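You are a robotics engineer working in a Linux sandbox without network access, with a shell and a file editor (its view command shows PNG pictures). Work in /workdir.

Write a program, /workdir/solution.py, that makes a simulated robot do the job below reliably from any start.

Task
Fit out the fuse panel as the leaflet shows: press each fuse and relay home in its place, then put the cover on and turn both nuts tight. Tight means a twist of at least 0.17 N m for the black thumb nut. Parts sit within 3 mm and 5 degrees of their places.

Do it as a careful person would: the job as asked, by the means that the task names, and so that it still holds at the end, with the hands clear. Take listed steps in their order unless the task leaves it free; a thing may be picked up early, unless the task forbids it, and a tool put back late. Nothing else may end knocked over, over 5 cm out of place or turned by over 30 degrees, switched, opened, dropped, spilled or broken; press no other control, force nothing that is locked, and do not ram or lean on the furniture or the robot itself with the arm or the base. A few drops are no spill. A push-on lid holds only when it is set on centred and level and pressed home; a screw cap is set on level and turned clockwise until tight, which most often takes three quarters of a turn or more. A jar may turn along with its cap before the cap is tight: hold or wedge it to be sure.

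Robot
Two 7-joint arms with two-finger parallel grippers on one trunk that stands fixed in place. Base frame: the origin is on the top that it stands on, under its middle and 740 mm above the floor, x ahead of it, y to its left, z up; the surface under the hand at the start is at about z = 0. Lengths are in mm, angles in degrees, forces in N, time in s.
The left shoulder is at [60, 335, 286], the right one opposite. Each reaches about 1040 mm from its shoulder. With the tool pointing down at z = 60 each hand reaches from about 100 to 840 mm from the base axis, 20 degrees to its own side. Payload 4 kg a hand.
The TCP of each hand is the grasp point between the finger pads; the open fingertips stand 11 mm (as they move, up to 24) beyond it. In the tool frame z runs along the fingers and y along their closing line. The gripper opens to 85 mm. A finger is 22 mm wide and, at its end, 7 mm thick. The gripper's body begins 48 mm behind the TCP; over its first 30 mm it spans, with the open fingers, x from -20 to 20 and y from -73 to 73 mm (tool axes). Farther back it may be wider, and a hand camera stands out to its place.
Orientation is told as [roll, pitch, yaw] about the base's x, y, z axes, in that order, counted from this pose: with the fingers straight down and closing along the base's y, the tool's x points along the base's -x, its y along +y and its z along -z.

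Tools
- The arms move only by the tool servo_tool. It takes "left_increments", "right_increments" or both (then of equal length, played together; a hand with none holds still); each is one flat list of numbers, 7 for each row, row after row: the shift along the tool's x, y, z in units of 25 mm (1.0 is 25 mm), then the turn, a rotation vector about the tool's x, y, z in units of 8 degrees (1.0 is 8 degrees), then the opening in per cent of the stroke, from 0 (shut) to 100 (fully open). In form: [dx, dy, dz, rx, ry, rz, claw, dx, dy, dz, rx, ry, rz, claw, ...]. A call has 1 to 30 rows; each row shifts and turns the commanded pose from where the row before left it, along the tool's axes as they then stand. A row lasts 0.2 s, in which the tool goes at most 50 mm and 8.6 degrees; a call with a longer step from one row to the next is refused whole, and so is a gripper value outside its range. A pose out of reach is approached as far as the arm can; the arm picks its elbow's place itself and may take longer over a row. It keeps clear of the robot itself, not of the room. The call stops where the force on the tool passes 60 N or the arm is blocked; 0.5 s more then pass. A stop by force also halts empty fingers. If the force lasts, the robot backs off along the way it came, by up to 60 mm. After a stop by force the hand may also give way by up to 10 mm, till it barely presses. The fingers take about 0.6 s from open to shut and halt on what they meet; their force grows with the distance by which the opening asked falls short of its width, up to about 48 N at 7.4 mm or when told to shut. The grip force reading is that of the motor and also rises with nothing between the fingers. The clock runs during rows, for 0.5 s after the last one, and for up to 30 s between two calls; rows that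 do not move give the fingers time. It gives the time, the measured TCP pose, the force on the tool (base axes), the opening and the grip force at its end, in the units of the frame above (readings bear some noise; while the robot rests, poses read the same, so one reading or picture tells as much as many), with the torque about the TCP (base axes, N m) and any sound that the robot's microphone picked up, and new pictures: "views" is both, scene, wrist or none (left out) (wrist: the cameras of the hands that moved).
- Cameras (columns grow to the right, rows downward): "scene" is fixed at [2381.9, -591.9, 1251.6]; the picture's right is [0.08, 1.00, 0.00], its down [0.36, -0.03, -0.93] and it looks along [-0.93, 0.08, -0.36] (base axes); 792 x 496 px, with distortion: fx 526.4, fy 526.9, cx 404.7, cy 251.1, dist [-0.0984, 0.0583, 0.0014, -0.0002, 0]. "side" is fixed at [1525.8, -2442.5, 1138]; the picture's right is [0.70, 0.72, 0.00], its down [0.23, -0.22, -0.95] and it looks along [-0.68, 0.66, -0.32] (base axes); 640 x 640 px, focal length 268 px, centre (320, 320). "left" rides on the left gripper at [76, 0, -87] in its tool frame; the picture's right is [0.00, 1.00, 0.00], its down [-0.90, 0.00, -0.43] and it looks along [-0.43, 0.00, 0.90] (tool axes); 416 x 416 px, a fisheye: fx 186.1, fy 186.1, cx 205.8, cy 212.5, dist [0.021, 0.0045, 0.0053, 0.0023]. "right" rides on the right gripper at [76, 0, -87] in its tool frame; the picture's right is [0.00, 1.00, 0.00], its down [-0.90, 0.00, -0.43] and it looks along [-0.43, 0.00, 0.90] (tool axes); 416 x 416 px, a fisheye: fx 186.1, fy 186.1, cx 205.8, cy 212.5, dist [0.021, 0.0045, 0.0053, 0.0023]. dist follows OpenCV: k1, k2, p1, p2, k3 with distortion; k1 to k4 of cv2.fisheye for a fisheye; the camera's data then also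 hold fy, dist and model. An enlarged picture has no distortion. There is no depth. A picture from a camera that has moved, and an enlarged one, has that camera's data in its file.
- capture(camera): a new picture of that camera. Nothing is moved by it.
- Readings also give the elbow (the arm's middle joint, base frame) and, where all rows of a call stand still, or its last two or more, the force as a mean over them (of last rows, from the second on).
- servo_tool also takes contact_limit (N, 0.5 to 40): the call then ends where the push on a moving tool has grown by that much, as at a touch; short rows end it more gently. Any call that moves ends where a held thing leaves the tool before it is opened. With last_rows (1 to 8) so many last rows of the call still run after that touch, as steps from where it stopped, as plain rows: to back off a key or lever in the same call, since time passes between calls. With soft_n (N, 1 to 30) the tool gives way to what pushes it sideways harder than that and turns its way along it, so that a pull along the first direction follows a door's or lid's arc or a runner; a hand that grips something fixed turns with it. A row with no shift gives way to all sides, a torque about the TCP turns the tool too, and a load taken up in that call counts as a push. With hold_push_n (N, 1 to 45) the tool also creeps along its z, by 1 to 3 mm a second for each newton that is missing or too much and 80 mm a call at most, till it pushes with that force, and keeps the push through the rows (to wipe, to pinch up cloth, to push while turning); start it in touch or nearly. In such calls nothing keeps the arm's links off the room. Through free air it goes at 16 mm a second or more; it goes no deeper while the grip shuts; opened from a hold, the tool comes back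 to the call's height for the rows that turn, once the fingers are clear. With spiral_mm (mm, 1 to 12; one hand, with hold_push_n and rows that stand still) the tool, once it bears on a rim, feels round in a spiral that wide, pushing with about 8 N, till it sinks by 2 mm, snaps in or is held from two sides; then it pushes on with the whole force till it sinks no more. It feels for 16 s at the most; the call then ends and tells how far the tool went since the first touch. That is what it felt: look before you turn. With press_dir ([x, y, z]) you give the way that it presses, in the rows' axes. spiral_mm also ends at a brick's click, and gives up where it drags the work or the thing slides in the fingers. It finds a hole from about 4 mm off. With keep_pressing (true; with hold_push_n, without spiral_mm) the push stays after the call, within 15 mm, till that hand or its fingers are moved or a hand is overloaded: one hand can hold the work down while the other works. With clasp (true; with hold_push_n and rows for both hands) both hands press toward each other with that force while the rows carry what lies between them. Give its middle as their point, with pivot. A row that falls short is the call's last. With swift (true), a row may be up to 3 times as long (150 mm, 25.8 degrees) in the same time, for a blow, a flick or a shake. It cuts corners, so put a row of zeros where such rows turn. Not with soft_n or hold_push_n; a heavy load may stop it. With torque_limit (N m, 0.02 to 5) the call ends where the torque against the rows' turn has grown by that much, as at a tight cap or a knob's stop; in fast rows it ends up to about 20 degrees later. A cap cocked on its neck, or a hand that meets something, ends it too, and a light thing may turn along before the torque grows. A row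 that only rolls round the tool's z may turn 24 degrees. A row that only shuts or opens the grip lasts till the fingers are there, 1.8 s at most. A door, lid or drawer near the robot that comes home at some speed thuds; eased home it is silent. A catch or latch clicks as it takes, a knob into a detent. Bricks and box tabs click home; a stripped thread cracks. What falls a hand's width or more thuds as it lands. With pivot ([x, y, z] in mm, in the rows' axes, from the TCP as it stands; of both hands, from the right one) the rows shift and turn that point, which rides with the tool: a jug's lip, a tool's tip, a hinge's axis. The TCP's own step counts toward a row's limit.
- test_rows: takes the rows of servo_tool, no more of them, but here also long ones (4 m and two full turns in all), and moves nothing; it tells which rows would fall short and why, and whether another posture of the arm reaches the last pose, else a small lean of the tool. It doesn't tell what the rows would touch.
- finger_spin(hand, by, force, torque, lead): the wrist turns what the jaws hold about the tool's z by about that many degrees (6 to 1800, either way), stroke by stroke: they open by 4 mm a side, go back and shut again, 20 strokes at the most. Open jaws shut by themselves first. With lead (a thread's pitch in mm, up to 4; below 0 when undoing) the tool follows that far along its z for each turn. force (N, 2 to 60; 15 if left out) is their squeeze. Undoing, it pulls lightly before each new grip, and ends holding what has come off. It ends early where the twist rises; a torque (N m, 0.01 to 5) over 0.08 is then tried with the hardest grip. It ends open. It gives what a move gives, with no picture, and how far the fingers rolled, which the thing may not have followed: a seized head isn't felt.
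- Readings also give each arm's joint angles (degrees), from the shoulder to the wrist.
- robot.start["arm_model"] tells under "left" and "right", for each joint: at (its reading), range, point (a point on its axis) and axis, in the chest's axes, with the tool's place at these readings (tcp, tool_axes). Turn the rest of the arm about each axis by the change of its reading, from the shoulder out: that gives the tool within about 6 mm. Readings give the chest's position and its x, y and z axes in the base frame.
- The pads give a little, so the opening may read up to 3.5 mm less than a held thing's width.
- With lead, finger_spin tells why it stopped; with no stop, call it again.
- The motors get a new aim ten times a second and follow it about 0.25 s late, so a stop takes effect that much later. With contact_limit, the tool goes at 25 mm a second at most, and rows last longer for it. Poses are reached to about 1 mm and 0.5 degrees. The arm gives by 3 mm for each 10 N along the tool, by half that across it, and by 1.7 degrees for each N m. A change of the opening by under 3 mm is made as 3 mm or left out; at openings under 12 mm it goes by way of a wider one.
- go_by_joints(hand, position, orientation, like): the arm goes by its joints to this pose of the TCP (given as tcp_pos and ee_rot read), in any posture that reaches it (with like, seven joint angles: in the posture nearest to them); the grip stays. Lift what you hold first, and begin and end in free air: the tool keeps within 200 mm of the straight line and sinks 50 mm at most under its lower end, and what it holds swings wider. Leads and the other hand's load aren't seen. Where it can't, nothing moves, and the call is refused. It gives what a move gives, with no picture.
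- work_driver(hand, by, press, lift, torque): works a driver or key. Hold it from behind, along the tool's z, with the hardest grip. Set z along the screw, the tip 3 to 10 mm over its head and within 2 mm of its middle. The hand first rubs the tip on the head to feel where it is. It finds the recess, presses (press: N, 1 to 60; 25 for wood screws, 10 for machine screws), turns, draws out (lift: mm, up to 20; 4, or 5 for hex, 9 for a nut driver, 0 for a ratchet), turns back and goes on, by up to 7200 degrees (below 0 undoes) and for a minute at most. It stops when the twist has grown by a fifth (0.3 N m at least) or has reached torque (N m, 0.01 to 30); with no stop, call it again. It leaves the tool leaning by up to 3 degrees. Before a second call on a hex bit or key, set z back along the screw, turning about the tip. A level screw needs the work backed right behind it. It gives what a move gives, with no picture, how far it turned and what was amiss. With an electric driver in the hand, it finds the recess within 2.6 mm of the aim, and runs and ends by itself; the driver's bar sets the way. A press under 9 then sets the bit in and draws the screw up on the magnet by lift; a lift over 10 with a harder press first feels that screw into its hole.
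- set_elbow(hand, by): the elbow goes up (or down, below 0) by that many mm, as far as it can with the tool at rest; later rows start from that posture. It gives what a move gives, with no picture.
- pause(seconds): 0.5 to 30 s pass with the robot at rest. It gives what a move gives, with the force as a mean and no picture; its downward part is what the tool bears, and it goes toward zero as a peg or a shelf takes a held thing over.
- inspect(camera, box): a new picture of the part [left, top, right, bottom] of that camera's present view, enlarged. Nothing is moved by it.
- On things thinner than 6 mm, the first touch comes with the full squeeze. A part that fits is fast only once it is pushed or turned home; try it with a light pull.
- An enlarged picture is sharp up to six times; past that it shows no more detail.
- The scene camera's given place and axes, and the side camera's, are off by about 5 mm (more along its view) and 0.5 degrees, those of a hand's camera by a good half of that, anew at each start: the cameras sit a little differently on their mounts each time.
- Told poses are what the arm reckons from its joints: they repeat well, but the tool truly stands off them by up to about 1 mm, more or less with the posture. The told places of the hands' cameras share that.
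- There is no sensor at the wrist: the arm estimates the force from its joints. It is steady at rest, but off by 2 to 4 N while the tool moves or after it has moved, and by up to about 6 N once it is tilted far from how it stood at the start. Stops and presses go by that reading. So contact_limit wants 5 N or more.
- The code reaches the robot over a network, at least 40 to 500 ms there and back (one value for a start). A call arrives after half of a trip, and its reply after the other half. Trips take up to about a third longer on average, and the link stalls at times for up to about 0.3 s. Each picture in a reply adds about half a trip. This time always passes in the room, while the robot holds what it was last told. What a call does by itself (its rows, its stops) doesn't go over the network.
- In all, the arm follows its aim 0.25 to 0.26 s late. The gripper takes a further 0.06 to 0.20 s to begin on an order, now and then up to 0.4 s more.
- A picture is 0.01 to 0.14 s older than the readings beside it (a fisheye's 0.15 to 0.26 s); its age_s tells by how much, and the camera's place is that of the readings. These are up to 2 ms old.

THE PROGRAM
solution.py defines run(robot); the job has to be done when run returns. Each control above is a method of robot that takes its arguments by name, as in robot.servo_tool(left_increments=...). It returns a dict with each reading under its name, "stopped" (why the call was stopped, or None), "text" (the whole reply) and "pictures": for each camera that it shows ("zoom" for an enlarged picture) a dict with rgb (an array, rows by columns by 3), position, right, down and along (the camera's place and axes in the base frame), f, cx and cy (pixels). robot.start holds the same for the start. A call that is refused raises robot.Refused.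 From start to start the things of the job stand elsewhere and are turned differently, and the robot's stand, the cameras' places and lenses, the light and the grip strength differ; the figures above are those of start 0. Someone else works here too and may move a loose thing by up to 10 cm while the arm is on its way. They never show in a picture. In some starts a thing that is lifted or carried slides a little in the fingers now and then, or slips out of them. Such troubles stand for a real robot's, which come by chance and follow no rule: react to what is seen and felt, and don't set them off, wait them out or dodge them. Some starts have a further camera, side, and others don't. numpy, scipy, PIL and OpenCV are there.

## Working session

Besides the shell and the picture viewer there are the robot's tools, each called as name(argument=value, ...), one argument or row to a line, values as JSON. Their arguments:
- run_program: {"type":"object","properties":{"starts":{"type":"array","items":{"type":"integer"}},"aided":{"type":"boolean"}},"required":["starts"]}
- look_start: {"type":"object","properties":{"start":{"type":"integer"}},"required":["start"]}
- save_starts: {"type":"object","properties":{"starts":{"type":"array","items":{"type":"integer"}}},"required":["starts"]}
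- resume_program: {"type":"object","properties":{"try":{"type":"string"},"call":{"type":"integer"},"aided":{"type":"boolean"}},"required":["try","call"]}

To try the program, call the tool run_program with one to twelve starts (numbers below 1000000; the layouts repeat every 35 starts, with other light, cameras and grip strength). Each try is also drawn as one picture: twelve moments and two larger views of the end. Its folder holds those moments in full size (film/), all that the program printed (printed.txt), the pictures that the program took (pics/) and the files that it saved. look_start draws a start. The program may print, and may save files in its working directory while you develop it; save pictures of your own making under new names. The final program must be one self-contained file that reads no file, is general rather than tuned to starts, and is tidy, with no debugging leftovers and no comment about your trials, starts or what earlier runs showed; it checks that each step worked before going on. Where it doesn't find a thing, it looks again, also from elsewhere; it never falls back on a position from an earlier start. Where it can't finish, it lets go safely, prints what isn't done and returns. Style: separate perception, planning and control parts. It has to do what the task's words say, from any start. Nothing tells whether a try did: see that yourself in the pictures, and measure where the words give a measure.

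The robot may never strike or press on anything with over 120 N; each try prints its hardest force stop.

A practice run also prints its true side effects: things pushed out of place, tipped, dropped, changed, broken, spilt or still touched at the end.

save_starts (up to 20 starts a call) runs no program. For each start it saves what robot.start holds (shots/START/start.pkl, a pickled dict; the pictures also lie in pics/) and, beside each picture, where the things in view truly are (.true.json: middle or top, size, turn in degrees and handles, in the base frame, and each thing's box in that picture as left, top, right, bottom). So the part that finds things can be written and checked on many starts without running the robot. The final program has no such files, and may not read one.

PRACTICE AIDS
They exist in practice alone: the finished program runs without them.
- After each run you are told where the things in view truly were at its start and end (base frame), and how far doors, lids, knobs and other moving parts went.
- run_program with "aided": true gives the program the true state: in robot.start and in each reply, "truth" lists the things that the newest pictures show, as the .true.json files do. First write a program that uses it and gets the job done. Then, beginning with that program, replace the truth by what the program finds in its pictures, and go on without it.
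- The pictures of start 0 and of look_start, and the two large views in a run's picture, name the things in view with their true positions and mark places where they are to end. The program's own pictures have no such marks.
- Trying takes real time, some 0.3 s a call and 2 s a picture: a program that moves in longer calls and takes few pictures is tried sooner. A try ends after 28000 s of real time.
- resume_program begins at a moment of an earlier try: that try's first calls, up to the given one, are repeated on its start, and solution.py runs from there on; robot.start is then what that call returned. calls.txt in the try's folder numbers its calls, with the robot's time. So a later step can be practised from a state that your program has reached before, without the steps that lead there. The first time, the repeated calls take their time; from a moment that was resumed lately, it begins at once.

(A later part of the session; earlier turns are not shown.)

```bash
cd /workdir; wc -l dev/src/*; cat dev/src/f_job.py
```

```text
  169 dev/src/a_head.py
  265 dev/src/b_models.py
  312 dev/src/c_see.py
  376 dev/src/d_plan.py
  205 dev/src/e_arm.py
  530 dev/src/f_job.py
 1857 total
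# ======================================================================================
# Control: the steps of the job
# ======================================================================================

SURE = 0.4  # the score from which a sighting is believed
HOVER = 60.0
ATTEMPTS = 6
THREAD = 6.0  # how far a nut goes down from meeting the thread to being tight
PITCH = 1.0
STROKE = 56.0
TORQUE = 0.25  # N m


class Job:
    def __init__(self, robot):
        self.arms = self.right, self.left = Arm(robot, "right"), Arm(robot, "left")
        self.scene = Scene()
        self.surveys = 0
        self.upsets = 0  # the setbacks since both hands were last free and clear
        self.pending = None  # the step that is left to do on a thing that is in its seat, but not yet fast

    def other(self, arm):
        return self.left if arm is self.right else self.right

    # ---- Getting about

    def postures(self, arm, path, opening, load=NOTHING):
        """Postures that touch nothing, from which the arm can take the tool along the path."""
        other = self.other(arm).chain
        obstacles = np.vstack([self.scene.obstacles(), other.body(other.home(), 0, NOTHING)])
        return [posture for posture in arm.chain.postures(path)
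                if clearance(arm.chain.body(posture, opening, load)[None], obstacles, MARGIN)[0] >= MARGIN]

    def reach(self, arm, path):
        """Go to the beginning of a path. Returns whether there was a free way."""
        other, opening = self.other(arm), max(arm.opening, arm.width)
        obstacles = np.vstack([self.scene.obstacles(), other.chain.body(other.joints, other.width, other.load)])
        for posture in self.postures(arm, path, opening, arm.load)[:3]:
            if way := find_way(arm.chain, arm.joints, posture, opening, arm.load, obstacles):
                for via in way[:-1]:
                    arm.swing_to(arm.chain.forward(via)[0], via)
                arm.swing_to(path[0], posture)
                return True
        return False

    def travel(self, arm, paths):
        """Go to the beginning of the first of the paths that can be reached. Returns its number."""
        for number, path in enumerate(paths[:60]):
            if self.reach(arm, path):
                return number
        raise Setback(f"no free way for the {arm.side} arm")

    def approach(self, arm, path, opening):
        """Take an empty hand, opened so wide, to the beginning of a path. Returns whether that is possible."""
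        if not self.postures(arm, path, opening):
            return False
        self.use(arm).open(opening)
        return self.reach(arm, path)

    def park(self, arm):
        homes = [arm.chain.forward(arm.chain.home(roll))[0] for roll in (np.clip(arm.joints[6], -120, 120), 0, 90)]
        if apart(arm.T, homes[0])[0] > 20:
            self.travel(arm, [[home] for home in homes])

    def use(self, arm):
        self.park(self.other(arm))
        return arm

    # ---- Looking

    def vantages(self, arm, targets, offset):
        options = vantages(arm.chain, arm.T, np.atleast_2d(targets), offset, self.scene.obstacles())
        return list(itertools.islice(options, 60))

    def watcher(self, targets, offsets, swap=False):
        """The arm whose camera is to look at the targets from the offsets: by preference the one on their side."""
        def drawbacks(arm):
            awkward = [next((cost for T, cost in self.vantages(arm, targets, offset)
                             if self.postures(arm, [T], FULL_OPENING)), 2000) for offset in offsets]
            far = arm.sign * (np.atleast_2d(targets)[:, 1].mean() - self.scene.panel[1, 3] - 10) < 0
            return np.mean(awkward) + 10 * max(arm.grey.max() - 225, 0) + far * (-300 if swap else 50)

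        return self.use(min(self.arms, key=drawbacks))

    def go_to_see(self, arm, targets, offset):
        self.travel(arm, [[T] for T, _ in self.vantages(arm, targets, offset)])
        if not arm.hold and arm.width < FULL_OPENING - 5:
            arm.open(FULL_OPENING)

    def calibrate(self, arm):
        """Find the panel, and from it where this arm's camera sits on its mount."""
        if self.use(arm).calibrated:
            return
        for about in np.array([(530, -60, 0), (640, -60, 0), (420, -60, 0), (530, 50, 0), (530, -170, 0)], float):
            self.go_to_see(arm, about, (-50, 60 * arm.sign, 320))
            panel, score = find_panel(arm.look(about, 210), about)
            if score < 0.3:
                continue
            panel, views = at_height(panel, 0), []
            inward = unit((arm.chain.shoulder - panel[:3, 3]) * (X + Y))
            for yaw, height, back in ((0, 190, 20), (0, 100, 0), (90, 120, 60), (180, 110, 90), (270, 120, 60)):
                spots = panel[:3, 3] + height * Z + np.outer([back, back + 30], inward)
                self.travel(arm, pose(spots, tool_axes(yaw * arm.sign))[:, None])
                views.append(arm.look(panel[:3, 3] + SOCKET_HEIGHT * Z, 88))
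            mount, panel, misfit = calibrate(views, panel)
            if misfit < 0.6:
                if self.scene.panel is None:
                    self.scene.panel = panel
                arm.mount, arm.base, arm.calibrated = mount, self.scene.panel @ inverse(panel), True
                arm.T, arm.aim = arm.base @ arm.T, arm.base @ arm.aim
                return
        raise Setback("the fuse panel is not to be seen")

    def find_leaflet(self):
        for swap in (False, True):
            middle, offset = np.array([(500, self.scene.panel[1, 3] + 230, 0), (0, -190, 330)])
            arm = self.watcher(middle, [offset], swap)
            self.go_to_see(arm, middle, offset)
            views = [arm.look(middle + x * X, 150) for x in (-220, 0, 200)]
            self.scene.leaflet = find_leaflet(views, self.scene.panel)
            if self.scene.leaflet is not None:
                return

    def scan(self, arm, tiles, offset, floor):
        """Note the small things that lie round the given points, in place of what was thought to be there."""
        scene, sighted = self.scene, []
        self.go_to_see(arm, tiles, offset)
        for tile in tiles:
            view = arm.look(tile, 100)
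            points = floor[view.pixels(floor)[2]]
            sighted += [thing for kind in LEAFLET if scene.wanted(kind) and kind.form is not COVER
                        for thing in spot(view, kind, points)]
        scene.renew(lambda thing: thing.kind.form is not COVER
                    and np.abs(tiles - thing.T[:3, 3])[:, :2].max(1).min() < 65, sighted)

    def look_round(self, point):
        """Search the surroundings of a point, where something may have moved or fallen."""
        tiles = np.clip(point, (160, -330, 0), (850, 180, 0)) + grid([-70, 70], [-70, 70], [10])
        self.scan(self.watcher(tiles, [300 * Z]), tiles, 300 * Z, self.scene.floor(30))

    def survey(self):
        """Look the whole table over for the things that are still wanted, each time from elsewhere."""
        scene, covers = self.scene, []
        aside = 70 * min(self.surveys, 1) * turn(Z, 135 * self.surveys) @ X
        floor = scene.floor(30 if self.surveys else 10)
        self.surveys += 1
        for y, rows in ((70, (20, 160, 300)), (-190, (-110, -250, -380))):
            arm = self.watcher(np.array([500, y, 0]), [290 * Z])
            for columns in ((90, 230), (370, 510), (650, 790, 930)):
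                self.scan(arm, grid(columns, rows, [10]), aside + (0, y - rows[1], 290), floor)
            for kind in LEAFLET:
                if kind.form is COVER and scene.wanted(kind):
                    covers += spot_cover(arm.look(np.array([860, y, 30]), 280), kind, scene.floor(1))
        scene.renew(lambda thing: thing.kind.form is COVER, covers)

    def examine(self, thing, tries):
        """Look at a sighted thing closely, from three sides. Returns it as it is, if it is there."""
        target, radius = thing.T[:3, 3], thing.kind.form.radius + 18
        offsets = (125 + 0.7 * radius) * (Z - 0.45 * turn(Z, 40 * tries + np.array([0, 120, 240])) @ X)
        arm, views = self.watcher(target, offsets, swap=tries % 3 == 2), []
        for offset in offsets:
            self.go_to_see(arm, target, offset)
            views.append(arm.look(target, radius))
        seen = locate(thing, views)
        self.scene.renew(lambda old: old is thing, [seen] * int(seen.score > SURE))
        return seen if seen in self.scene.sighted else None

    def find(self, kind, passed_over):
        """A loose thing of the kind, measured closely; those passed over come last."""
        def tries(thing):
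            return sum(length((thing.T - T)[:3, 3]) < 20 for T in passed_over)

        for _ in range(3):
            for _ in range(self.scene.wanted(kind) + 2):
                if not self.scene.loose(kind):
                    break
                thing = min(self.scene.loose(kind), key=lambda thing: tries(thing) + 9 * (thing.score < SURE))
                passed_over.append(thing.T)
                if seen := self.examine(thing, tries(thing) - 1):
                    return seen
                if thing.score > SURE:
                    self.look_round(thing.T[:3, 3])
            self.survey()
        raise Setback(f"no {kind.name} is to be seen")

    def check_hold(self, arm, slack):
        """Measure how the thing sits between the jaws; if it is not within the slack, it may have slid."""
        kind, T = arm.hold.kind, arm.T @ arm.hold.T
        if kind.form is COVER:
            ear = max(place(T, [(-110, 0, 55), (110, 0, 55)]), key=lambda point: point @ arm.T[:3, 0])
            views = [arm.look(ear, 150), arm.look(ear, 35)]
        else:
            views = [arm.look(T[:3, 3], kind.form.radius + 6)]
        seen, score = refine(kind.form.shape, kind.colour, T, views, slack, arm.T[:3, :3])
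        if arm.hold.passable or kind.form is COVER:  # seen from its head, a part could seem to have tilted
            slid, slid_score = refine(kind.form.shape, kind.colour, T, views, np.maximum(slack, [5, 0, 5, 0, 12, 0]),
                                      arm.T[:3, :3])
            if slid_score > score + 0.1:
                seen, score = slid, slid_score
        if score > 0.2:
            arm.hold.T = inverse(arm.T) @ seen

    # ---- Getting hold of things

    def drag(self, thing):
        """Draw a thing to where the fingers have room round it."""
        options = drags(thing, [arm.chain for arm in self.arms], self.scene.obstacles(thing))
        for number, start, end in itertools.islice(options, 200):
            arm = self.arms[number]
            if self.approach(arm, [start @ pose(-HOVER * Z), start, end], 0):
                break
        else:
            raise Setback(f"the fingers cannot get at the {thing.kind.name}")
        shift = (end - start)[:3, 3]
        arm.settle(shifted(start, 8 * Z), fingertip(0) * Z, tolerance=1)
        arm.feel(-16 * Z, 6)
        arm.rub(shift, 10)
        self.scene.renew(lambda old: old is thing, [Thing(thing.kind, shifted(thing.T, shift))])
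        arm.move(shifted(arm.aim, 10 * Z))
        arm.move(arm.aim @ pose(-HOVER * Z))

    def pick(self, thing, seat):
        """Pick a thing up and return the arm that has it. Without room for the fingers, only move it."""
        def detour(number, hold):
            arm = self.arms[number]
            direct = hold.upright and arm.serves(seat) or hold.passable and self.other(arm).serves(seat)
            far = arm.sign * (self.scene.panel[1, 3] + 10 - thing.T[1, 3])
            awkward = 5 * (not hold.upright and not hold.passable) + 6 * (hold.T[2, 2] < -0.75)
            return 7 * (not direct) + awkward + np.clip(far / 50, 0, 3)

        form = thing.kind.form
        options = grasps(thing, [arm.chain for arm in self.arms], self.scene.obstacles(thing), detour)
        for number, T, opening, hold in itertools.islice(options, 60):
            arm = self.arms[number]
            if self.approach(arm, [T @ pose(-HOVER * Z), T, shifted(T, HOVER * Z)], max(opening, 40)):
                break
        else:
            return self.drag(thing)
        view = arm.look(thing.T[:3, 3], form.radius + 10)
        seen, score = refine(form.shape, thing.kind.colour, thing.T, [view], [1.5, 1.5, 0.1, 0.1, 0.1, 0.5])
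        if score > 0.15:
            T = shifted(T, (seen - thing.T)[:3, 3])
        elif not arm.dazzled:
            raise Setback(f"the {thing.kind.name} is no longer where it was")
        depth = fingertip(opening) - place(hold.boxes[0], cuboid(1, 1, 1))[:, 2].min() + 4
        arm.opening = opening
        arm.settle(T @ pose(-depth * Z), fingertip(opening) * Z, tolerance=(opening - hold.width) / 10)
        if arm.feel(depth * T[:3, 2], 8, step=4) and apart(arm.T, T)[0] > 3.5:
            raise Setback(f"the fingers met something beside the {thing.kind.name}")
        hold.T = shifted(hold.T, (inverse(arm.T) @ T)[:3, 3] * (X + Z))
        arm.shut(hold, 0.55 * hold.width, opening - 1)
        if arm.feel(HOVER / 2 * Z, 25, 5):
            arm.open(opening)
            raise Setback(f"the {thing.kind.name} is stuck")
        self.scene.take(thing)
        arm.move(shifted(arm.aim, HOVER / 2 * Z))
        return arm

    def set_down(self, arm):
        """Lay the held thing on a free spot, from where it can be taken in a better way."""
        hold = arm.hold
        chains = [other.chain for other in self.arms] if hold.kind.form in PLUGS else [self.right.chain]
        spots = set_downs(hold, arm.T, arm.chain, chains, self.scene.obstacles())
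        self.travel(self.use(arm), np.stack([shifted(spots, HOVER * Z), spots, spots @ pose(-HOVER * Z)], 1))
        arm.feel(-(HOVER + 8) * Z, 6, step=4)
        self.scene.renew(lambda old: False, [Thing(hold.kind, arm.T @ hold.T)])
        arm.open(arm.width + (6 if hold.width < 15 else 14))
        arm.move(arm.aim @ pose(-HOVER * Z))

    def hand_over(self, giver, seat):
        """Pass the held part to the other hand, which takes it by its head. Returns whether it could."""
        taker, form = self.other(giver), giver.hold.kind.form
        stations = grid([420, 490], [self.scene.panel[1, 3] - 130], [90, 140])
        for giving, taking, hold in handovers(giver.hold, giver.sign, stations):
            giver_path, taker_path = [giving, giving @ pose(-100 * Z)], [taking @ pose(-120 * Z), taking]
            if (self.postures(giver, giver_path, giver.width) and self.postures(taker, taker_path, hold.width)
                    and any(self.postures(taker, path, hold.width) for path in self.descents(hold, seat))):
                break
        else:
            return False
        self.travel(giver, [giver_path])
        before = giver.hold.T
        self.check_hold(giver, [2, 0.2, 1.5, 3 if form is FLASHER else 0.5, 4, 1])
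        square = pose(giver.hold.T[:3, 3], swing(before[:3, 2], giver.hold.T[:3, 2]) @ before[:3, :3])
        taking = giver.T @ square @ inverse(hold.T)
        self.travel(taker, [[taking @ pose(-120 * Z), taking]])
        taker.opening = hold.width + 16
        taker.move(taking @ pose(-26 * Z))
        if taker.feel(26 * taking[:3, 2], 9, step=4) and apart(taker.T, taking)[0] > 4:
            raise Setback("the hands met at the hand-over")
        hold.T = inverse(taker.T) @ giver.T @ giver.hold.T
        hold.T[1, 3] = 0
        taker.shut(hold, hold.width - 3.5, hold.width + 1.5)
        giver.open(giver.hold.width + 12)
        giver.move(giver.aim @ pose(-45 * Z))
        T = taker.T @ hold.T
        seen, score = refine(form.shape, "any", T, [giver.look(T[:3, 3], 36)],
                             [1.5, 1.5, 1.5, 0.5, 5, 8 if form is FLASHER else 0.5], taker.T[:3, :3])
        if score > SURE:
            hold.T = inverse(taker.T) @ seen
            hold.T[1, 3] = 0
        giver.move(giver.aim @ pose(-55 * Z))
        self.park(giver)
        return True

    def fetch(self, kind, seat, passed_over):
        """Get a thing of the kind into a hand that can take it to the seat. Returns that arm."""
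        for _ in range(5):
            arm = self.pick(self.find(kind, passed_over), seat)
            if not arm:
                continue
            if arm.hold.upright and arm.serves(seat):
                return arm
            if arm.hold.passable and self.other(arm).serves(seat) and self.hand_over(arm, seat):
                return self.other(arm)
            self.set_down(arm)
        raise Setback(f"no good hold on the {kind.name}")

    # ---- Fitting

    def descents(self, hold, seat):
        """The tool's paths from above the seat into it; best first."""
        tools = seatings(hold, seat, self.scene.fixed()) @ inverse(hold.T)
        twists = [tools @ pose(R=turn(Z, angle)) for angle in (-STROKE / 2, STROKE / 2) if hold.kind.form is NUT]
        return np.stack([shifted(tools, HOVER * Z), tools, *twists], 1)

    def offer(self, arm, seat):
        """Hold the thing just over its seat, as this hand's camera sees both. Returns the seat as seen."""
        hold, form = arm.hold, arm.hold.kind.form
        paths = self.descents(hold, seat)
        seat = paths[self.travel(arm, paths), 1] @ hold.T
        if form.socket:
            view = arm.look(place(seat, form.socket.corners).mean(0), 30)
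            seen, score = refine(form.socket, None, seat, [view], [1.5, 1.5, 0.05, 0.05, 0.05, 0.1])
            if score > SURE:
                seat = shifted(seat, (seen - seat)[:3, 3])
        self.check_hold(arm, [1.5, 0.3, 1.5, 0.5, 1, 0.5])
        arm.settle(shifted(seat, (form.stroke + 4) * Z) @ inverse(hold.T), place(hold.boxes[-1], [X + Z, Z - X]))
        return seat

    def note_done(self, arm, kind, seat):
        """Note that a thing is fast in its seat, and lift the hand off it."""
        self.scene.seated.append(Thing(kind, seat))
        self.pending = None
        if arm.hold:
            arm.open(arm.hold.width + (20 if kind.form is COVER else 5))
        arm.move(shifted(arm.T, HOVER * Z))

    def plug_in(self, arm, seat):
        """Press the held fuse or relay into its seat. It is home when it snaps in."""
        hold, form = arm.hold, arm.hold.kind.form
        for _ in range(2):
            seat = self.offer(arm, seat)
            arm.feel(-(form.stroke + 12) * Z, 10)
            if arm.proud(seat) > form.stroke - 2.5:
                arm.feel_round(4, 12)
            if arm.proud(seat) < form.stroke - 1:
                arm.press(15 if form is FLASHER else 36)  # pushed hard, a round can would tilt between the pads
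            if arm.snapped:
                return self.note_done(arm, hold.kind, seat)
            if arm.proud(seat) < form.stroke - 3:
                self.pending = partial(self.press_home, arm, hold, seat)
                arm.open(hold.width + 5)
                return arm.move(shifted(arm.T, HOVER * Z))
            arm.feel(HOVER * Z, 40, 5)
        raise Setback(f"the {hold.kind.name} did not go into its seat")

    def press_home(self, arm, hold, seat):
        """Press on the head of a part in its seat with the shut fingers. If it jams, draw it out again."""
        form, grip = hold.kind.form, seat @ inverse(hold.T)
        on_head = pose(seat[:3, 3] + (bulk(form.boxes[0])[2] + fingertip(0)) * Z, upright(grip[:3, :3]))
        self.use(arm).open(0)
        self.travel(arm, [[shifted(on_head, HOVER / 2 * Z), on_head]])
        arm.settle(shifted(on_head, (form.stroke + 4) * Z), fingertip(0) * Z)
        if not arm.feel(-(form.stroke + 12) * Z, 8) and (arm.T - on_head)[2, 3] < -4:
            self.pending = None
            raise Setback(f"the {hold.kind.name} has fallen from its seat")
        if arm.press(50, rocking=3) or (arm.T - on_head)[2, 3] < 1.5:
            return self.note_done(arm, hold.kind, seat)
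        grip = shifted(grip, (arm.T - on_head)[2, 3] * Z)
        arm.move(shifted(grip, HOVER * Z))
        arm.open(hold.width + 7)
        arm.feel(-HOVER * Z, 8, step=4)
        arm.shut(hold, hold.width - 3.5, hold.width + 1.5)
        if arm.feel(HOVER * Z, 40, 5):
            arm.open(hold.width + 5)
        else:
            self.pending = None
        raise Setback(f"the {hold.kind.name} jammed in its seat")

    def put_cover(self, arm, seat):
        """Lower the cover with its ears over the studs."""
        for _ in range(3):
            seat = self.offer(arm, seat)
            arm.feel(-(COVER.stroke + 14) * Z, 8)
            if arm.proud(seat) > 2.5:
                arm.feel_round(3, 12)
                arm.feel(-(COVER.stroke + 12) * Z, 12)
            if arm.proud(seat) < 2.5:
                return self.note_done(arm, arm.hold.kind, seat)
            arm.feel(HOVER * Z, 40, 5)
        raise Setback("the cover did not go over the studs")

    def put_nut(self, arm, seat):
        """Slip the held nut over the tip of its stud."""
        for _ in range(3):
            seat = self.offer(arm, seat)
            arm.feel(-(NUT.stroke + 6) * Z, 6)
            if arm.proud(seat) > THREAD + 3:
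                arm.feel_round(3, 8)
            if abs(arm.proud(seat) - THREAD) < 3:
                self.pending = partial(self.tighten, arm, arm.hold.kind, pose(seat[:3, 3], upright(arm.T[:3, :3])))
                return arm.open(arm.width + 8)
            arm.feel(HOVER * Z, 40, 5)
        raise Setback("the thumb nut did not go over its stud")

    def tighten(self, arm, kind, seat):
        """Turn the nut on the stud in strokes so short that the fingers clear the cover, until it is tight."""
        def measure(height):
            view = arm.look(seat[:3, 3], 26)
            seen, score = refine(NUT.shape, "black", shifted(seat, height * Z), [view], [0.2, 0.2, 2, 0.5, 0.5, 0.1])
            return (seen - seat)[2, 3] if score > 0.2 else height

        grip = seat @ pose((NUT.hold - fingertip(NUT.pinches[0].width)) * Z, turn(Z, -STROKE / 2))
        height, firm = THREAD, 0
        if apart(arm.T, grip)[0] > 20:
            self.use(arm).open(NUT.pinches[0].width + 10)
            self.travel(arm, [[shifted(grip, HOVER * Z), grip, grip @ pose(R=turn(Z, STROKE))]])
            height = measure(THREAD / 2)
        for stroke in range(int(2 * THREAD / PITCH * 360 / STROKE)):
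            arm.settle(shifted(grip, height * Z), fingertip(0) * Z, tolerance=0.8)
            if stroke % 8 == 7 or firm:
                height = measure(height)
            if firm == 2:
                break
            arm.call(arm.robot.finger_spin, hand=arm.side, by=STROKE, torque=TORQUE, lead=PITCH)
            arm.aim = arm.T
            if "nothing" in arm.text:
                self.pending = None
                raise Setback("the thumb nut has come off its stud")
            firm = firm + 1 if "rose to the torque" in arm.text else 0
            height = max(height - PITCH * STROKE / 360, 0)
        if firm < 2 or height > 2.5:
            raise Setback("the thumb nut did not come tight")
        self.note_done(arm, kind, seat)

    # ---- The whole job

    def recover(self):
        """Get both hands free and clear after a setback, and see what has changed under them."""
        trouble = [arm.T[:3, 3] for arm in self.arms if arm.T[2, 3] < 250]
        for arm in sorted(self.arms, key=lambda arm: bool(arm.hold)):
            arm.aim = arm.T
            if arm.hold and self.upsets > 2:
                arm.feel(-arm.T[2, 3] * Z, 8, step=4)
                arm.open(arm.width + 6)
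            if arm.hold:
                self.set_down(arm)
            elif arm.T[2, 3] < 170:
                arm.open(arm.width + 6)
                arm.feel(-HOVER * arm.T[:3, 2], 30, 5)
        if trouble and self.surveys:
            self.look_round(trouble[-1])

    def persist(self, step):
        """Try a step again after each setback, but not for ever. Returns whether it worked."""
        for _ in range(ATTEMPTS):
            try:
                if self.upsets:
                    self.recover()
                self.upsets = 0
                step()
                return True
            except Setback as setback:
                self.upsets += 1
                print(f"Setback: {setback}.")
        return False

    def make_room(self, space):
        """Move away the loose nuts that lie in or near a space."""
        self.look_round(self.scene.panel[:3, 3])
        for tries in range(ATTEMPTS):
            nuts = [nut for nut in self.scene.loose(LEAFLET[-1]) if clearance(nut.boxes[None], space, 20)[0] < 20]
            if nuts and (nut := self.examine(nuts[0], tries)) and (arm := self.pick(nut, self.scene.panel)):
                self.set_down(arm)

    def fit(self, kind, seat):
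        """Put a thing of the kind in its seat."""
        def step():
            if not self.pending and self.scene.wanted(kind) == wanted:
                put(self.fetch(kind, seat, passed_over), seat)
            if self.pending:
                self.pending()

        put = {COVER: self.put_cover, NUT: self.put_nut}.get(kind.form, self.plug_in)
        wanted, passed_over, self.pending = self.scene.wanted(kind), [], None
        if kind.form is COVER:
            self.persist(partial(self.make_room, seat @ COVER.boxes))
        self.persist(step)

    def prepare(self):
        for arm in self.arms:
            arm.move(at_height(arm.T, 345))
        for arm in self.arms:
            self.calibrate(arm)
        self.find_leaflet()
        self.survey()

    def work(self):
        """Fit the relays and fuses, then the cover, then the nuts; what fails gets a second turn within its stage."""
        for stage in (PLUGS, [COVER], [NUT]):
            kinds = [kind for kind in LEAFLET if kind.form in stage]
            for kind in 2 * kinds:
                for seat in self.scene.vacant(kind):
                    self.fit(kind, seat)
            if any(map(self.scene.wanted, kinds)):
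                return

    def withdraw(self):
        for arm in self.arms:
            self.park(arm)


def run(robot):
    job = Job(robot)
    if job.persist(job.prepare):
        job.work()
    job.persist(job.withdraw)
    missing = [f"{count} x {kind.name}" for kind in LEAFLET if (count := job.scene.wanted(kind))]
    print("Not done: " + ", ".join(missing) if missing else "The panel is fitted out, covered and screwed tight.")
```

```bash
cd /workdir; cat dev/src/e_arm.py dev/dbg.py
```

```text
# ======================================================================================
# Control: one arm with its camera
# ======================================================================================

STIFFNESS = 2.0  # about so many N for each mm that the tool is held back


class Setback(Exception):
    """A step did not go as planned."""


class Refusal(Setback):
    """The robot refused a call, and nothing moved."""


class Arm:
    def __init__(self, robot, side):
        start = robot.start
        self.robot, self.side = robot, side
        self.sign = 1 if side == "left" else -1
        self.chain = Chain(start["arm_model"][side], pose(start["chest position"], np.transpose(start["chest axes"])))
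        self.lens = start["pictures"][side]
        self.mount = np.eye(4)  # the camera's true pose in its told frame
        self.base = np.eye(4)  # takes this arm's told poses to those that both arms agree on
        self.calibrated = False
        self.grey = None  # the table's colour in this camera
        self.opening = FULL_OPENING
        self.hold = None
        self.still = True
        self.snapped = False  # whether something has been heard to snap in since the jaws took hold
        self.note(start)
        self.aim = self.T  # the commanded pose, from which rows count
        self.idle_force = self.force  # what the force read when the tool was last known to be free

    def note(self, reply):
        R = Rotation.from_euler("xyz", reply[f"{self.side}_ee_rot"], degrees=True).as_matrix() @ DOWN
        self.T = self.base @ pose(reply[f"{self.side}_tcp_pos"], R)
        self.joints = np.array(reply[f"{self.side}_joint angles"], float)
        self.force = np.array(reply[f"{self.side}_force"], float)
        self.width = reply[f"{self.side}_grip_width"]
        self.stopped, self.text = reply["stopped"], reply["text"]

    def call(self, control, **arguments):
        """Have the robot do something with this arm, and check that what it holds is still there."""
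        try:
            self.note(control(**arguments))
        except self.robot.Refused as refusal:
            raise Refusal(f"the {self.side} arm refused: {refusal}") from refusal
        self.still = False
        self.snapped |= "snap" in self.text
        if self.stopped:
            self.aim = self.T
        if self.hold and self.width < self.hold.width - 5:
            kind, self.hold, self.aim = self.hold.kind, None, self.T
            raise Setback(f"the {kind.name} slipped from the {self.side} hand")

    @property
    def load(self):
        return self.hold.boxes if self.hold else NOTHING

    @property
    def dazzled(self):
        return self.grey.max() > 235

    def serves(self, seat):
        return self.chain.reaches(shifted(seat, (HOVER + 20) * Z))

    def proud(self, seat):
        """How far the held thing is above its seat."""
        return (self.T @ self.hold.T - seat)[2, 3]

    def play(self, path, **options):
        """Take the tool through the poses, one row each. Returns why it was stopped, if it was."""
        for first in range(0, len(path), 30):
            poses = np.array([self.aim, *path[first:first + 30]])
            steps = inverse(poses[:-1]) @ poses[1:]
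            rows = np.c_[steps[:, :3, 3] / 25, rotvec(steps[:, :3, :3]) / 8,
                         np.full(len(steps), 100 * self.opening / FULL_OPENING)]
            self.call(self.robot.servo_tool, **{f"{self.side}_increments": rows.ravel().round(5).tolist()}, **options)
            if self.stopped:
                break
            self.aim = poses[-1]
        return self.stopped

    def move(self, goal):
        """Go straight to a pose through free air. A second go makes up for the sag under a load."""
        for _ in range(2):
            self.play(line(self.aim, goal))
            distance, angle = apart(self.T, goal)
            if distance < 6 and angle < 3:
                return
            self.aim = self.T
            if self.stopped or length(self.force) > 20:
                break
        raise Setback(f"the {self.side} arm fell short by {distance:.0f} mm and {angle:.0f} degrees")

    def swing_to(self, goal, posture):
        """Go to a pose by the joints. Where that is refused, rows take the tool a part of the same way first."""
        told = inverse(self.base) @ goal
        angles = Rotation.from_matrix(told[:3, :3] @ DOWN).as_euler("xyz", degrees=True)
        for share in (0.25, 0.35, 0.5, 1):
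            try:
                self.call(self.robot.go_by_joints, hand=self.side, position=told[:3, 3].tolist(),
                          orientation=angles.tolist(), like=posture.tolist())
                if self.stopped or max(apart(self.T, goal)) > 15:
                    raise Setback(f"the {self.side} arm was held up on its way")
                self.aim = goal
                return
            except Refusal:
                change = share * (posture - self.joints)
                track = np.linspace(self.joints, self.joints + change, int(np.abs(change).sum() / 3) + 2)[1:]
                self.play([self.chain.forward(joints)[0] for joints in track])
        self.move(goal)

    def settle(self, goal, points, tolerance=0.45):
        """Bring points of the tool over their places at the goal; the joints move in steps, so it may take some goes."""
        self.move(goal)
        random = np.random.default_rng(0)
        for attempt in range(8):
            if length((place(goal, points) - place(self.T, points)) * (X + Y)).max() < tolerance * (1 + attempt / 8):
                break
            dither = random.uniform(-0.3, 0.3) * Z
            self.play([nudged(shifted(self.aim, dither), 0.6 * difference(goal, self.T))])
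        self.idle_force = self.force

    def feel(self, shift, force, step=2.0):
        """Shift the tool until it is pushed back with the force. Returns whether it was."""
        count = int(length(shift) / step) + 1
        return bool(self.play(shifted(self.aim, np.outer(np.arange(1, count + 1) / count, shift)), contact_limit=force))

    def ease(self):
        """Give way until the tool bears on nothing, so that it is where it is aimed."""
        for _ in range(8):
            strain = self.force - self.idle_force
            if length(strain) < 5:
                break
            self.play([shifted(self.aim, strain * [0.7, 0.7, 1] / STIFFNESS)] * 2)
        self.aim = self.T

    def press(self, force, rocking=0):
        """Push straight down, up to the force, then ease off. Returns whether something snapped in.

        Under load the arm gives way outward, which would cock a part, so the aim is drawn in against that.
        """
        slant = -Z - 0.3 * self.chain.facing(self.T)[0]
        for _ in range(14):
            strain = self.force - self.idle_force
            if self.snapped or strain[2] > force:
                break
            more = min(0.6 * (force + 3 - strain[2]), 11)
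            if self.play([shifted(self.aim, (more * slant + 0.7 * strain * (X + Y)) / STIFFNESS)] * 2):
                break
        if rocking and not self.stopped and not self.snapped:
            self.play(shifted(self.aim, rocking * turn(Z, np.arange(0, 720, 45)) @ X))
        self.play(line(self.aim, self.T))
        self.ease()
        return self.snapped

    def bear_down(self, path, force, **options):
        self.play(path, hold_push_n=force, press_dir=(-self.T[2, :3]).tolist(), **options)
        self.ease()

    def feel_round(self, width, force):
        """Feel for a hole in a spiral, bearing down, and press into it."""
        self.bear_down([self.aim] * 3, force, spiral_mm=width)

    def rub(self, shift, force):
        """Shift the tool along a surface while it bears down on it."""
        self.bear_down(shifted(self.aim, np.outer(np.linspace(-0.15, 1, 30).clip(0), shift)), force,
                       contact_limit=force + 15)

    def open(self, opening):
        self.hold, self.opening = None, min(float(opening), FULL_OPENING)
        self.play([self.aim])

    def shut(self, hold, narrowest, widest):
        """Shut the jaws on a thing and check that it is between them."""
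        self.open(0)
        self.snapped = False
        if not narrowest < self.width < widest:
            raise Setback(f"the {self.side} jaws shut to {self.width:.1f} mm on the {hold.kind.name}")
        self.hold = hold if -3.5 < self.width - hold.width < 1.5 else Hold(hold.kind, hold.T, self.width, square=False)

    def look(self, target, radius):
        """An enlarged picture of what lies within the radius of the target."""
        def camera_pose(picture):
            axes = np.transpose([picture["right"], picture["down"], picture["along"]])
            return self.base @ pose(picture["position"], rotation(rotvec(axes)))

        if not self.still:
            self.call(self.robot.pause, seconds=0.5)
            self.still = True
        lens = self.lens
        x, y, z = place(inverse(self.T @ pose(CAMERA, turn(Y, -25.5) @ turn(Z, 90)) @ self.mount), target)
        rim = np.clip((np.array([x, y]) + radius * spins(4)[:, :2, 0]) / max(z, 1), -4, 4)
        matrix = np.array([[lens["f"], 0, lens["cx"]], [0, lens["fy"], lens["cy"]], [0, 0, 1]])
        pixels = cv2.fisheye.distortPoints(rim[None], matrix, np.array(lens["dist"], float))[0]
        size = np.array(lens["rgb"].shape[1::-1])
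        corners = *np.clip(pixels.min(0), 0, size - 20), *np.clip(pixels.max(0), 20, size)
        picture = self.robot.inspect(camera=self.side, box=[round(v) for v in corners])["pictures"]["zoom"]
        if self.grey is None:
            self.grey = np.percentile(picture["rgb"], 60, axis=(0, 1))
        return View(picture, camera_pose(picture) @ self.mount, self.grey)


# ---------------------------------------------------------------- development only
import pickle, time, builtins, traceback
_log = open('log.txt', 'w')
np.set_printoptions(precision=2, suppress=True, linewidth=200)
_state = dict(t=0, n=0, calls=0, t0=time.time())
def log(*a): builtins.print(f"[{_state['t']:.0f}s c{_state['calls']}]", *a, file=_log, flush=True)
_note, _look = Arm.note, Arm.look
def _note2(self, reply):
    _note(self, reply); _state['t'] = reply['t']; _state['calls'] += reply is not self.robot.start
    ex = [l[:230] for l in reply['text'].split('\n') if l and not l.startswith(('left_', 'right_', 'chest', 't:', 'stops so far', 'head pan')) and 'joints allow' not in l]
    if ex and reply is not self.robot.start: log('   TEXT', self.side, ex, *([self.force] if 'snap' in reply['text'] else []))
def _look2(self, target, radius):
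    v = _look(self, target, radius); _state['calls'] += 1; v.n = _state['n']; _state['n'] += 1
    with open('views.pkl', 'ab') as f: pickle.dump(dict(n=v.n, T=v.T, f=v.f, centre=v.centre, grey=self.grey, side=self.side, tool=self.T, target=np.array(target), radius=radius, width=self.width), f)
    return v
Arm.note, Arm.look = _note2, _look2
def keep(tag, **k):
    with open('events.pkl', 'ab') as f: pickle.dump(dict(tag=tag, **k), f)
_init = Arm.__init__
def _init2(self, robot, side):
    if side not in robot.start['pictures']: robot.start['pictures'][side] = robot.capture(camera=side)['pictures'][side]; _state['calls'] += 1
    _init(self, robot, side)
Arm.__init__ = _init2
def print(*a): log('PRINT', *a)
def _fmt(x):
    if isinstance(x, Arm): return x.side[0].upper()
    if isinstance(x, Thing): return f"<{x.kind.name} {x.T[:3,3].round(1)} up{x.T[2,:3]} s={x.score:.2f}>"
    if isinstance(x, Kind): return x.name
    if isinstance(x, Form): return ''
    if isinstance(x, Hold): return f"hold{x.T[:3,3].round(1)}z{x.T[:3,2]}w{x.width}"
    if isinstance(x, np.ndarray): return str(x[:3, 3].round(1)) if x.shape == (4, 4) else str(x.round(1)) if x.size < 8 else '..'
    if isinstance(x, (list, tuple)): return '..'
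    return f'{x:.1f}' if isinstance(x, float) else str(x)
def _trace(cls, name, before=False):
    f = getattr(cls, name)
    def g(self, *a, **k):
        if before: log(name.upper(), *map(_fmt, a))
        r = f(self, *a, **k)
        if not before: log('  ', name, *map(_fmt, a), '->', _fmt(r), *((_fmt(self), self.T[:3, 3].round(1), 'F', self.force, 'w', self.width) if cls is Arm else ()))
        return r
    setattr(cls, name, g)
for _n in ('pick', 'set_down', 'hand_over', 'plug_in', 'recover', 'survey', 'look_round', 'put_cover', 'put_nut', 'make_room', 'drag', 'press_home', 'tighten'):
    if hasattr(Job, _n): _trace(Job, _n, True)
for _n in ('feel', 'feel_round', 'shut', 'settle'): _trace(Arm, _n)
_SHAPES = [k.form.shape for k in LEAFLET] + [k.form.socket for k in LEAFLET] + [PANEL]
_refine, _locate, _calibrate, _fit = refine, locate, calibrate, Job.fit
def refine(shape, colour, T, views, slack, axes=np.eye(3), twins=spins(1)):
    S, s = _refine(shape, colour, T, views, slack, axes, twins)
    log('   refine v', views[0].n, difference(S, T) @ np.kron(np.eye(2), axes), f'{s:.2f}')
    keep('refine', shape=_SHAPES.index(shape), colour=colour, T=T, views=[v.n for v in views], slack=slack, axes=axes, twins=twins, S=S, s=s)
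    return S, s
def locate(thing, views):
    r = _locate(thing, views); log('   locate v', views[0].n, f'{thing.score:.2f}', thing.T[:2, 3].round(), _fmt(r))
    keep('locate', shape=LEAFLET.index(thing.kind), T=thing.T, views=[v.n for v in views], S=r.T, s=r.score); return r
def calibrate(views, panel):
    m, P, e = _calibrate(views, panel); log('cal', difference(m, np.eye(4)), P[:3, 3], f'{heading(P[:3, 0]):.2f} {e:.2f}'); return m, P, e
def _dump(job):
    f = lambda L: [(LEAFLET.index(t.kind), t.T, t.score) for t in L]
    return dict(arms=[(a.mount, a.base, a.grey, a.aim, a.opening) for a in job.arms], panel=job.scene.panel, leaflet=job.scene.leaflet, sighted=f(job.scene.sighted), seated=f(job.scene.seated))
def _restore(job, d):
    f = lambda L: [Thing(LEAFLET[k], T, s) for k, T, s in L]
    for a, v in zip(job.arms, d['arms']): a.mount, a.base, a.grey, a.aim, a.opening = v; a.T = a.base @ a.T
    job.scene = Scene(d['panel'], d['leaflet'], f(d['sighted']), f(d['seated'])); job.surveys = 1
def _fit2(self, kind, seat):
    log('==== FIT', kind.name, seat[:3, 3].round(1), f"real {time.time() - _state['t0']:.0f}", *(a.joints.round() for a in self.arms)); keep('state', calls=_state['calls'], **_dump(self))
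    return _fit(self, kind, seat)
Job.fit = _fit2
_run = run
def run(robot):
    try: _run(robot)
    except BaseException:
        log(traceback.format_exc()); builtins.print(traceback.format_exc()[-80:])
_travel = Job.travel
def _travel2(self, arm, goals):
    try: return _travel(self, arm, goals)
    except Setback as e:
        keep('travel', msg=str(e), side=arm.side, goals=goals, now=[(a.T, a.joints, a.width, a.hold and (LEAFLET.index(a.hold.kind), a.hold.T, a.hold.width)) for a in self.arms], **_dump(self)); raise
Job.travel = _travel2
_survey = Job.survey
def _survey2(self):
    if self.surveys > 5: raise SystemExit('too many surveys')
    _survey(self)
Job.survey = _survey2
_trace(Arm, 'press')
_call = Arm.call
def _call2(self, control, **k):
    try: _call(self, control, **k)
    except Refusal as e:
        log('REFUSED', str(e)[:200], self.joints.round(), np.round(k.get('like', 0))); raise
Arm.call = _call2
```

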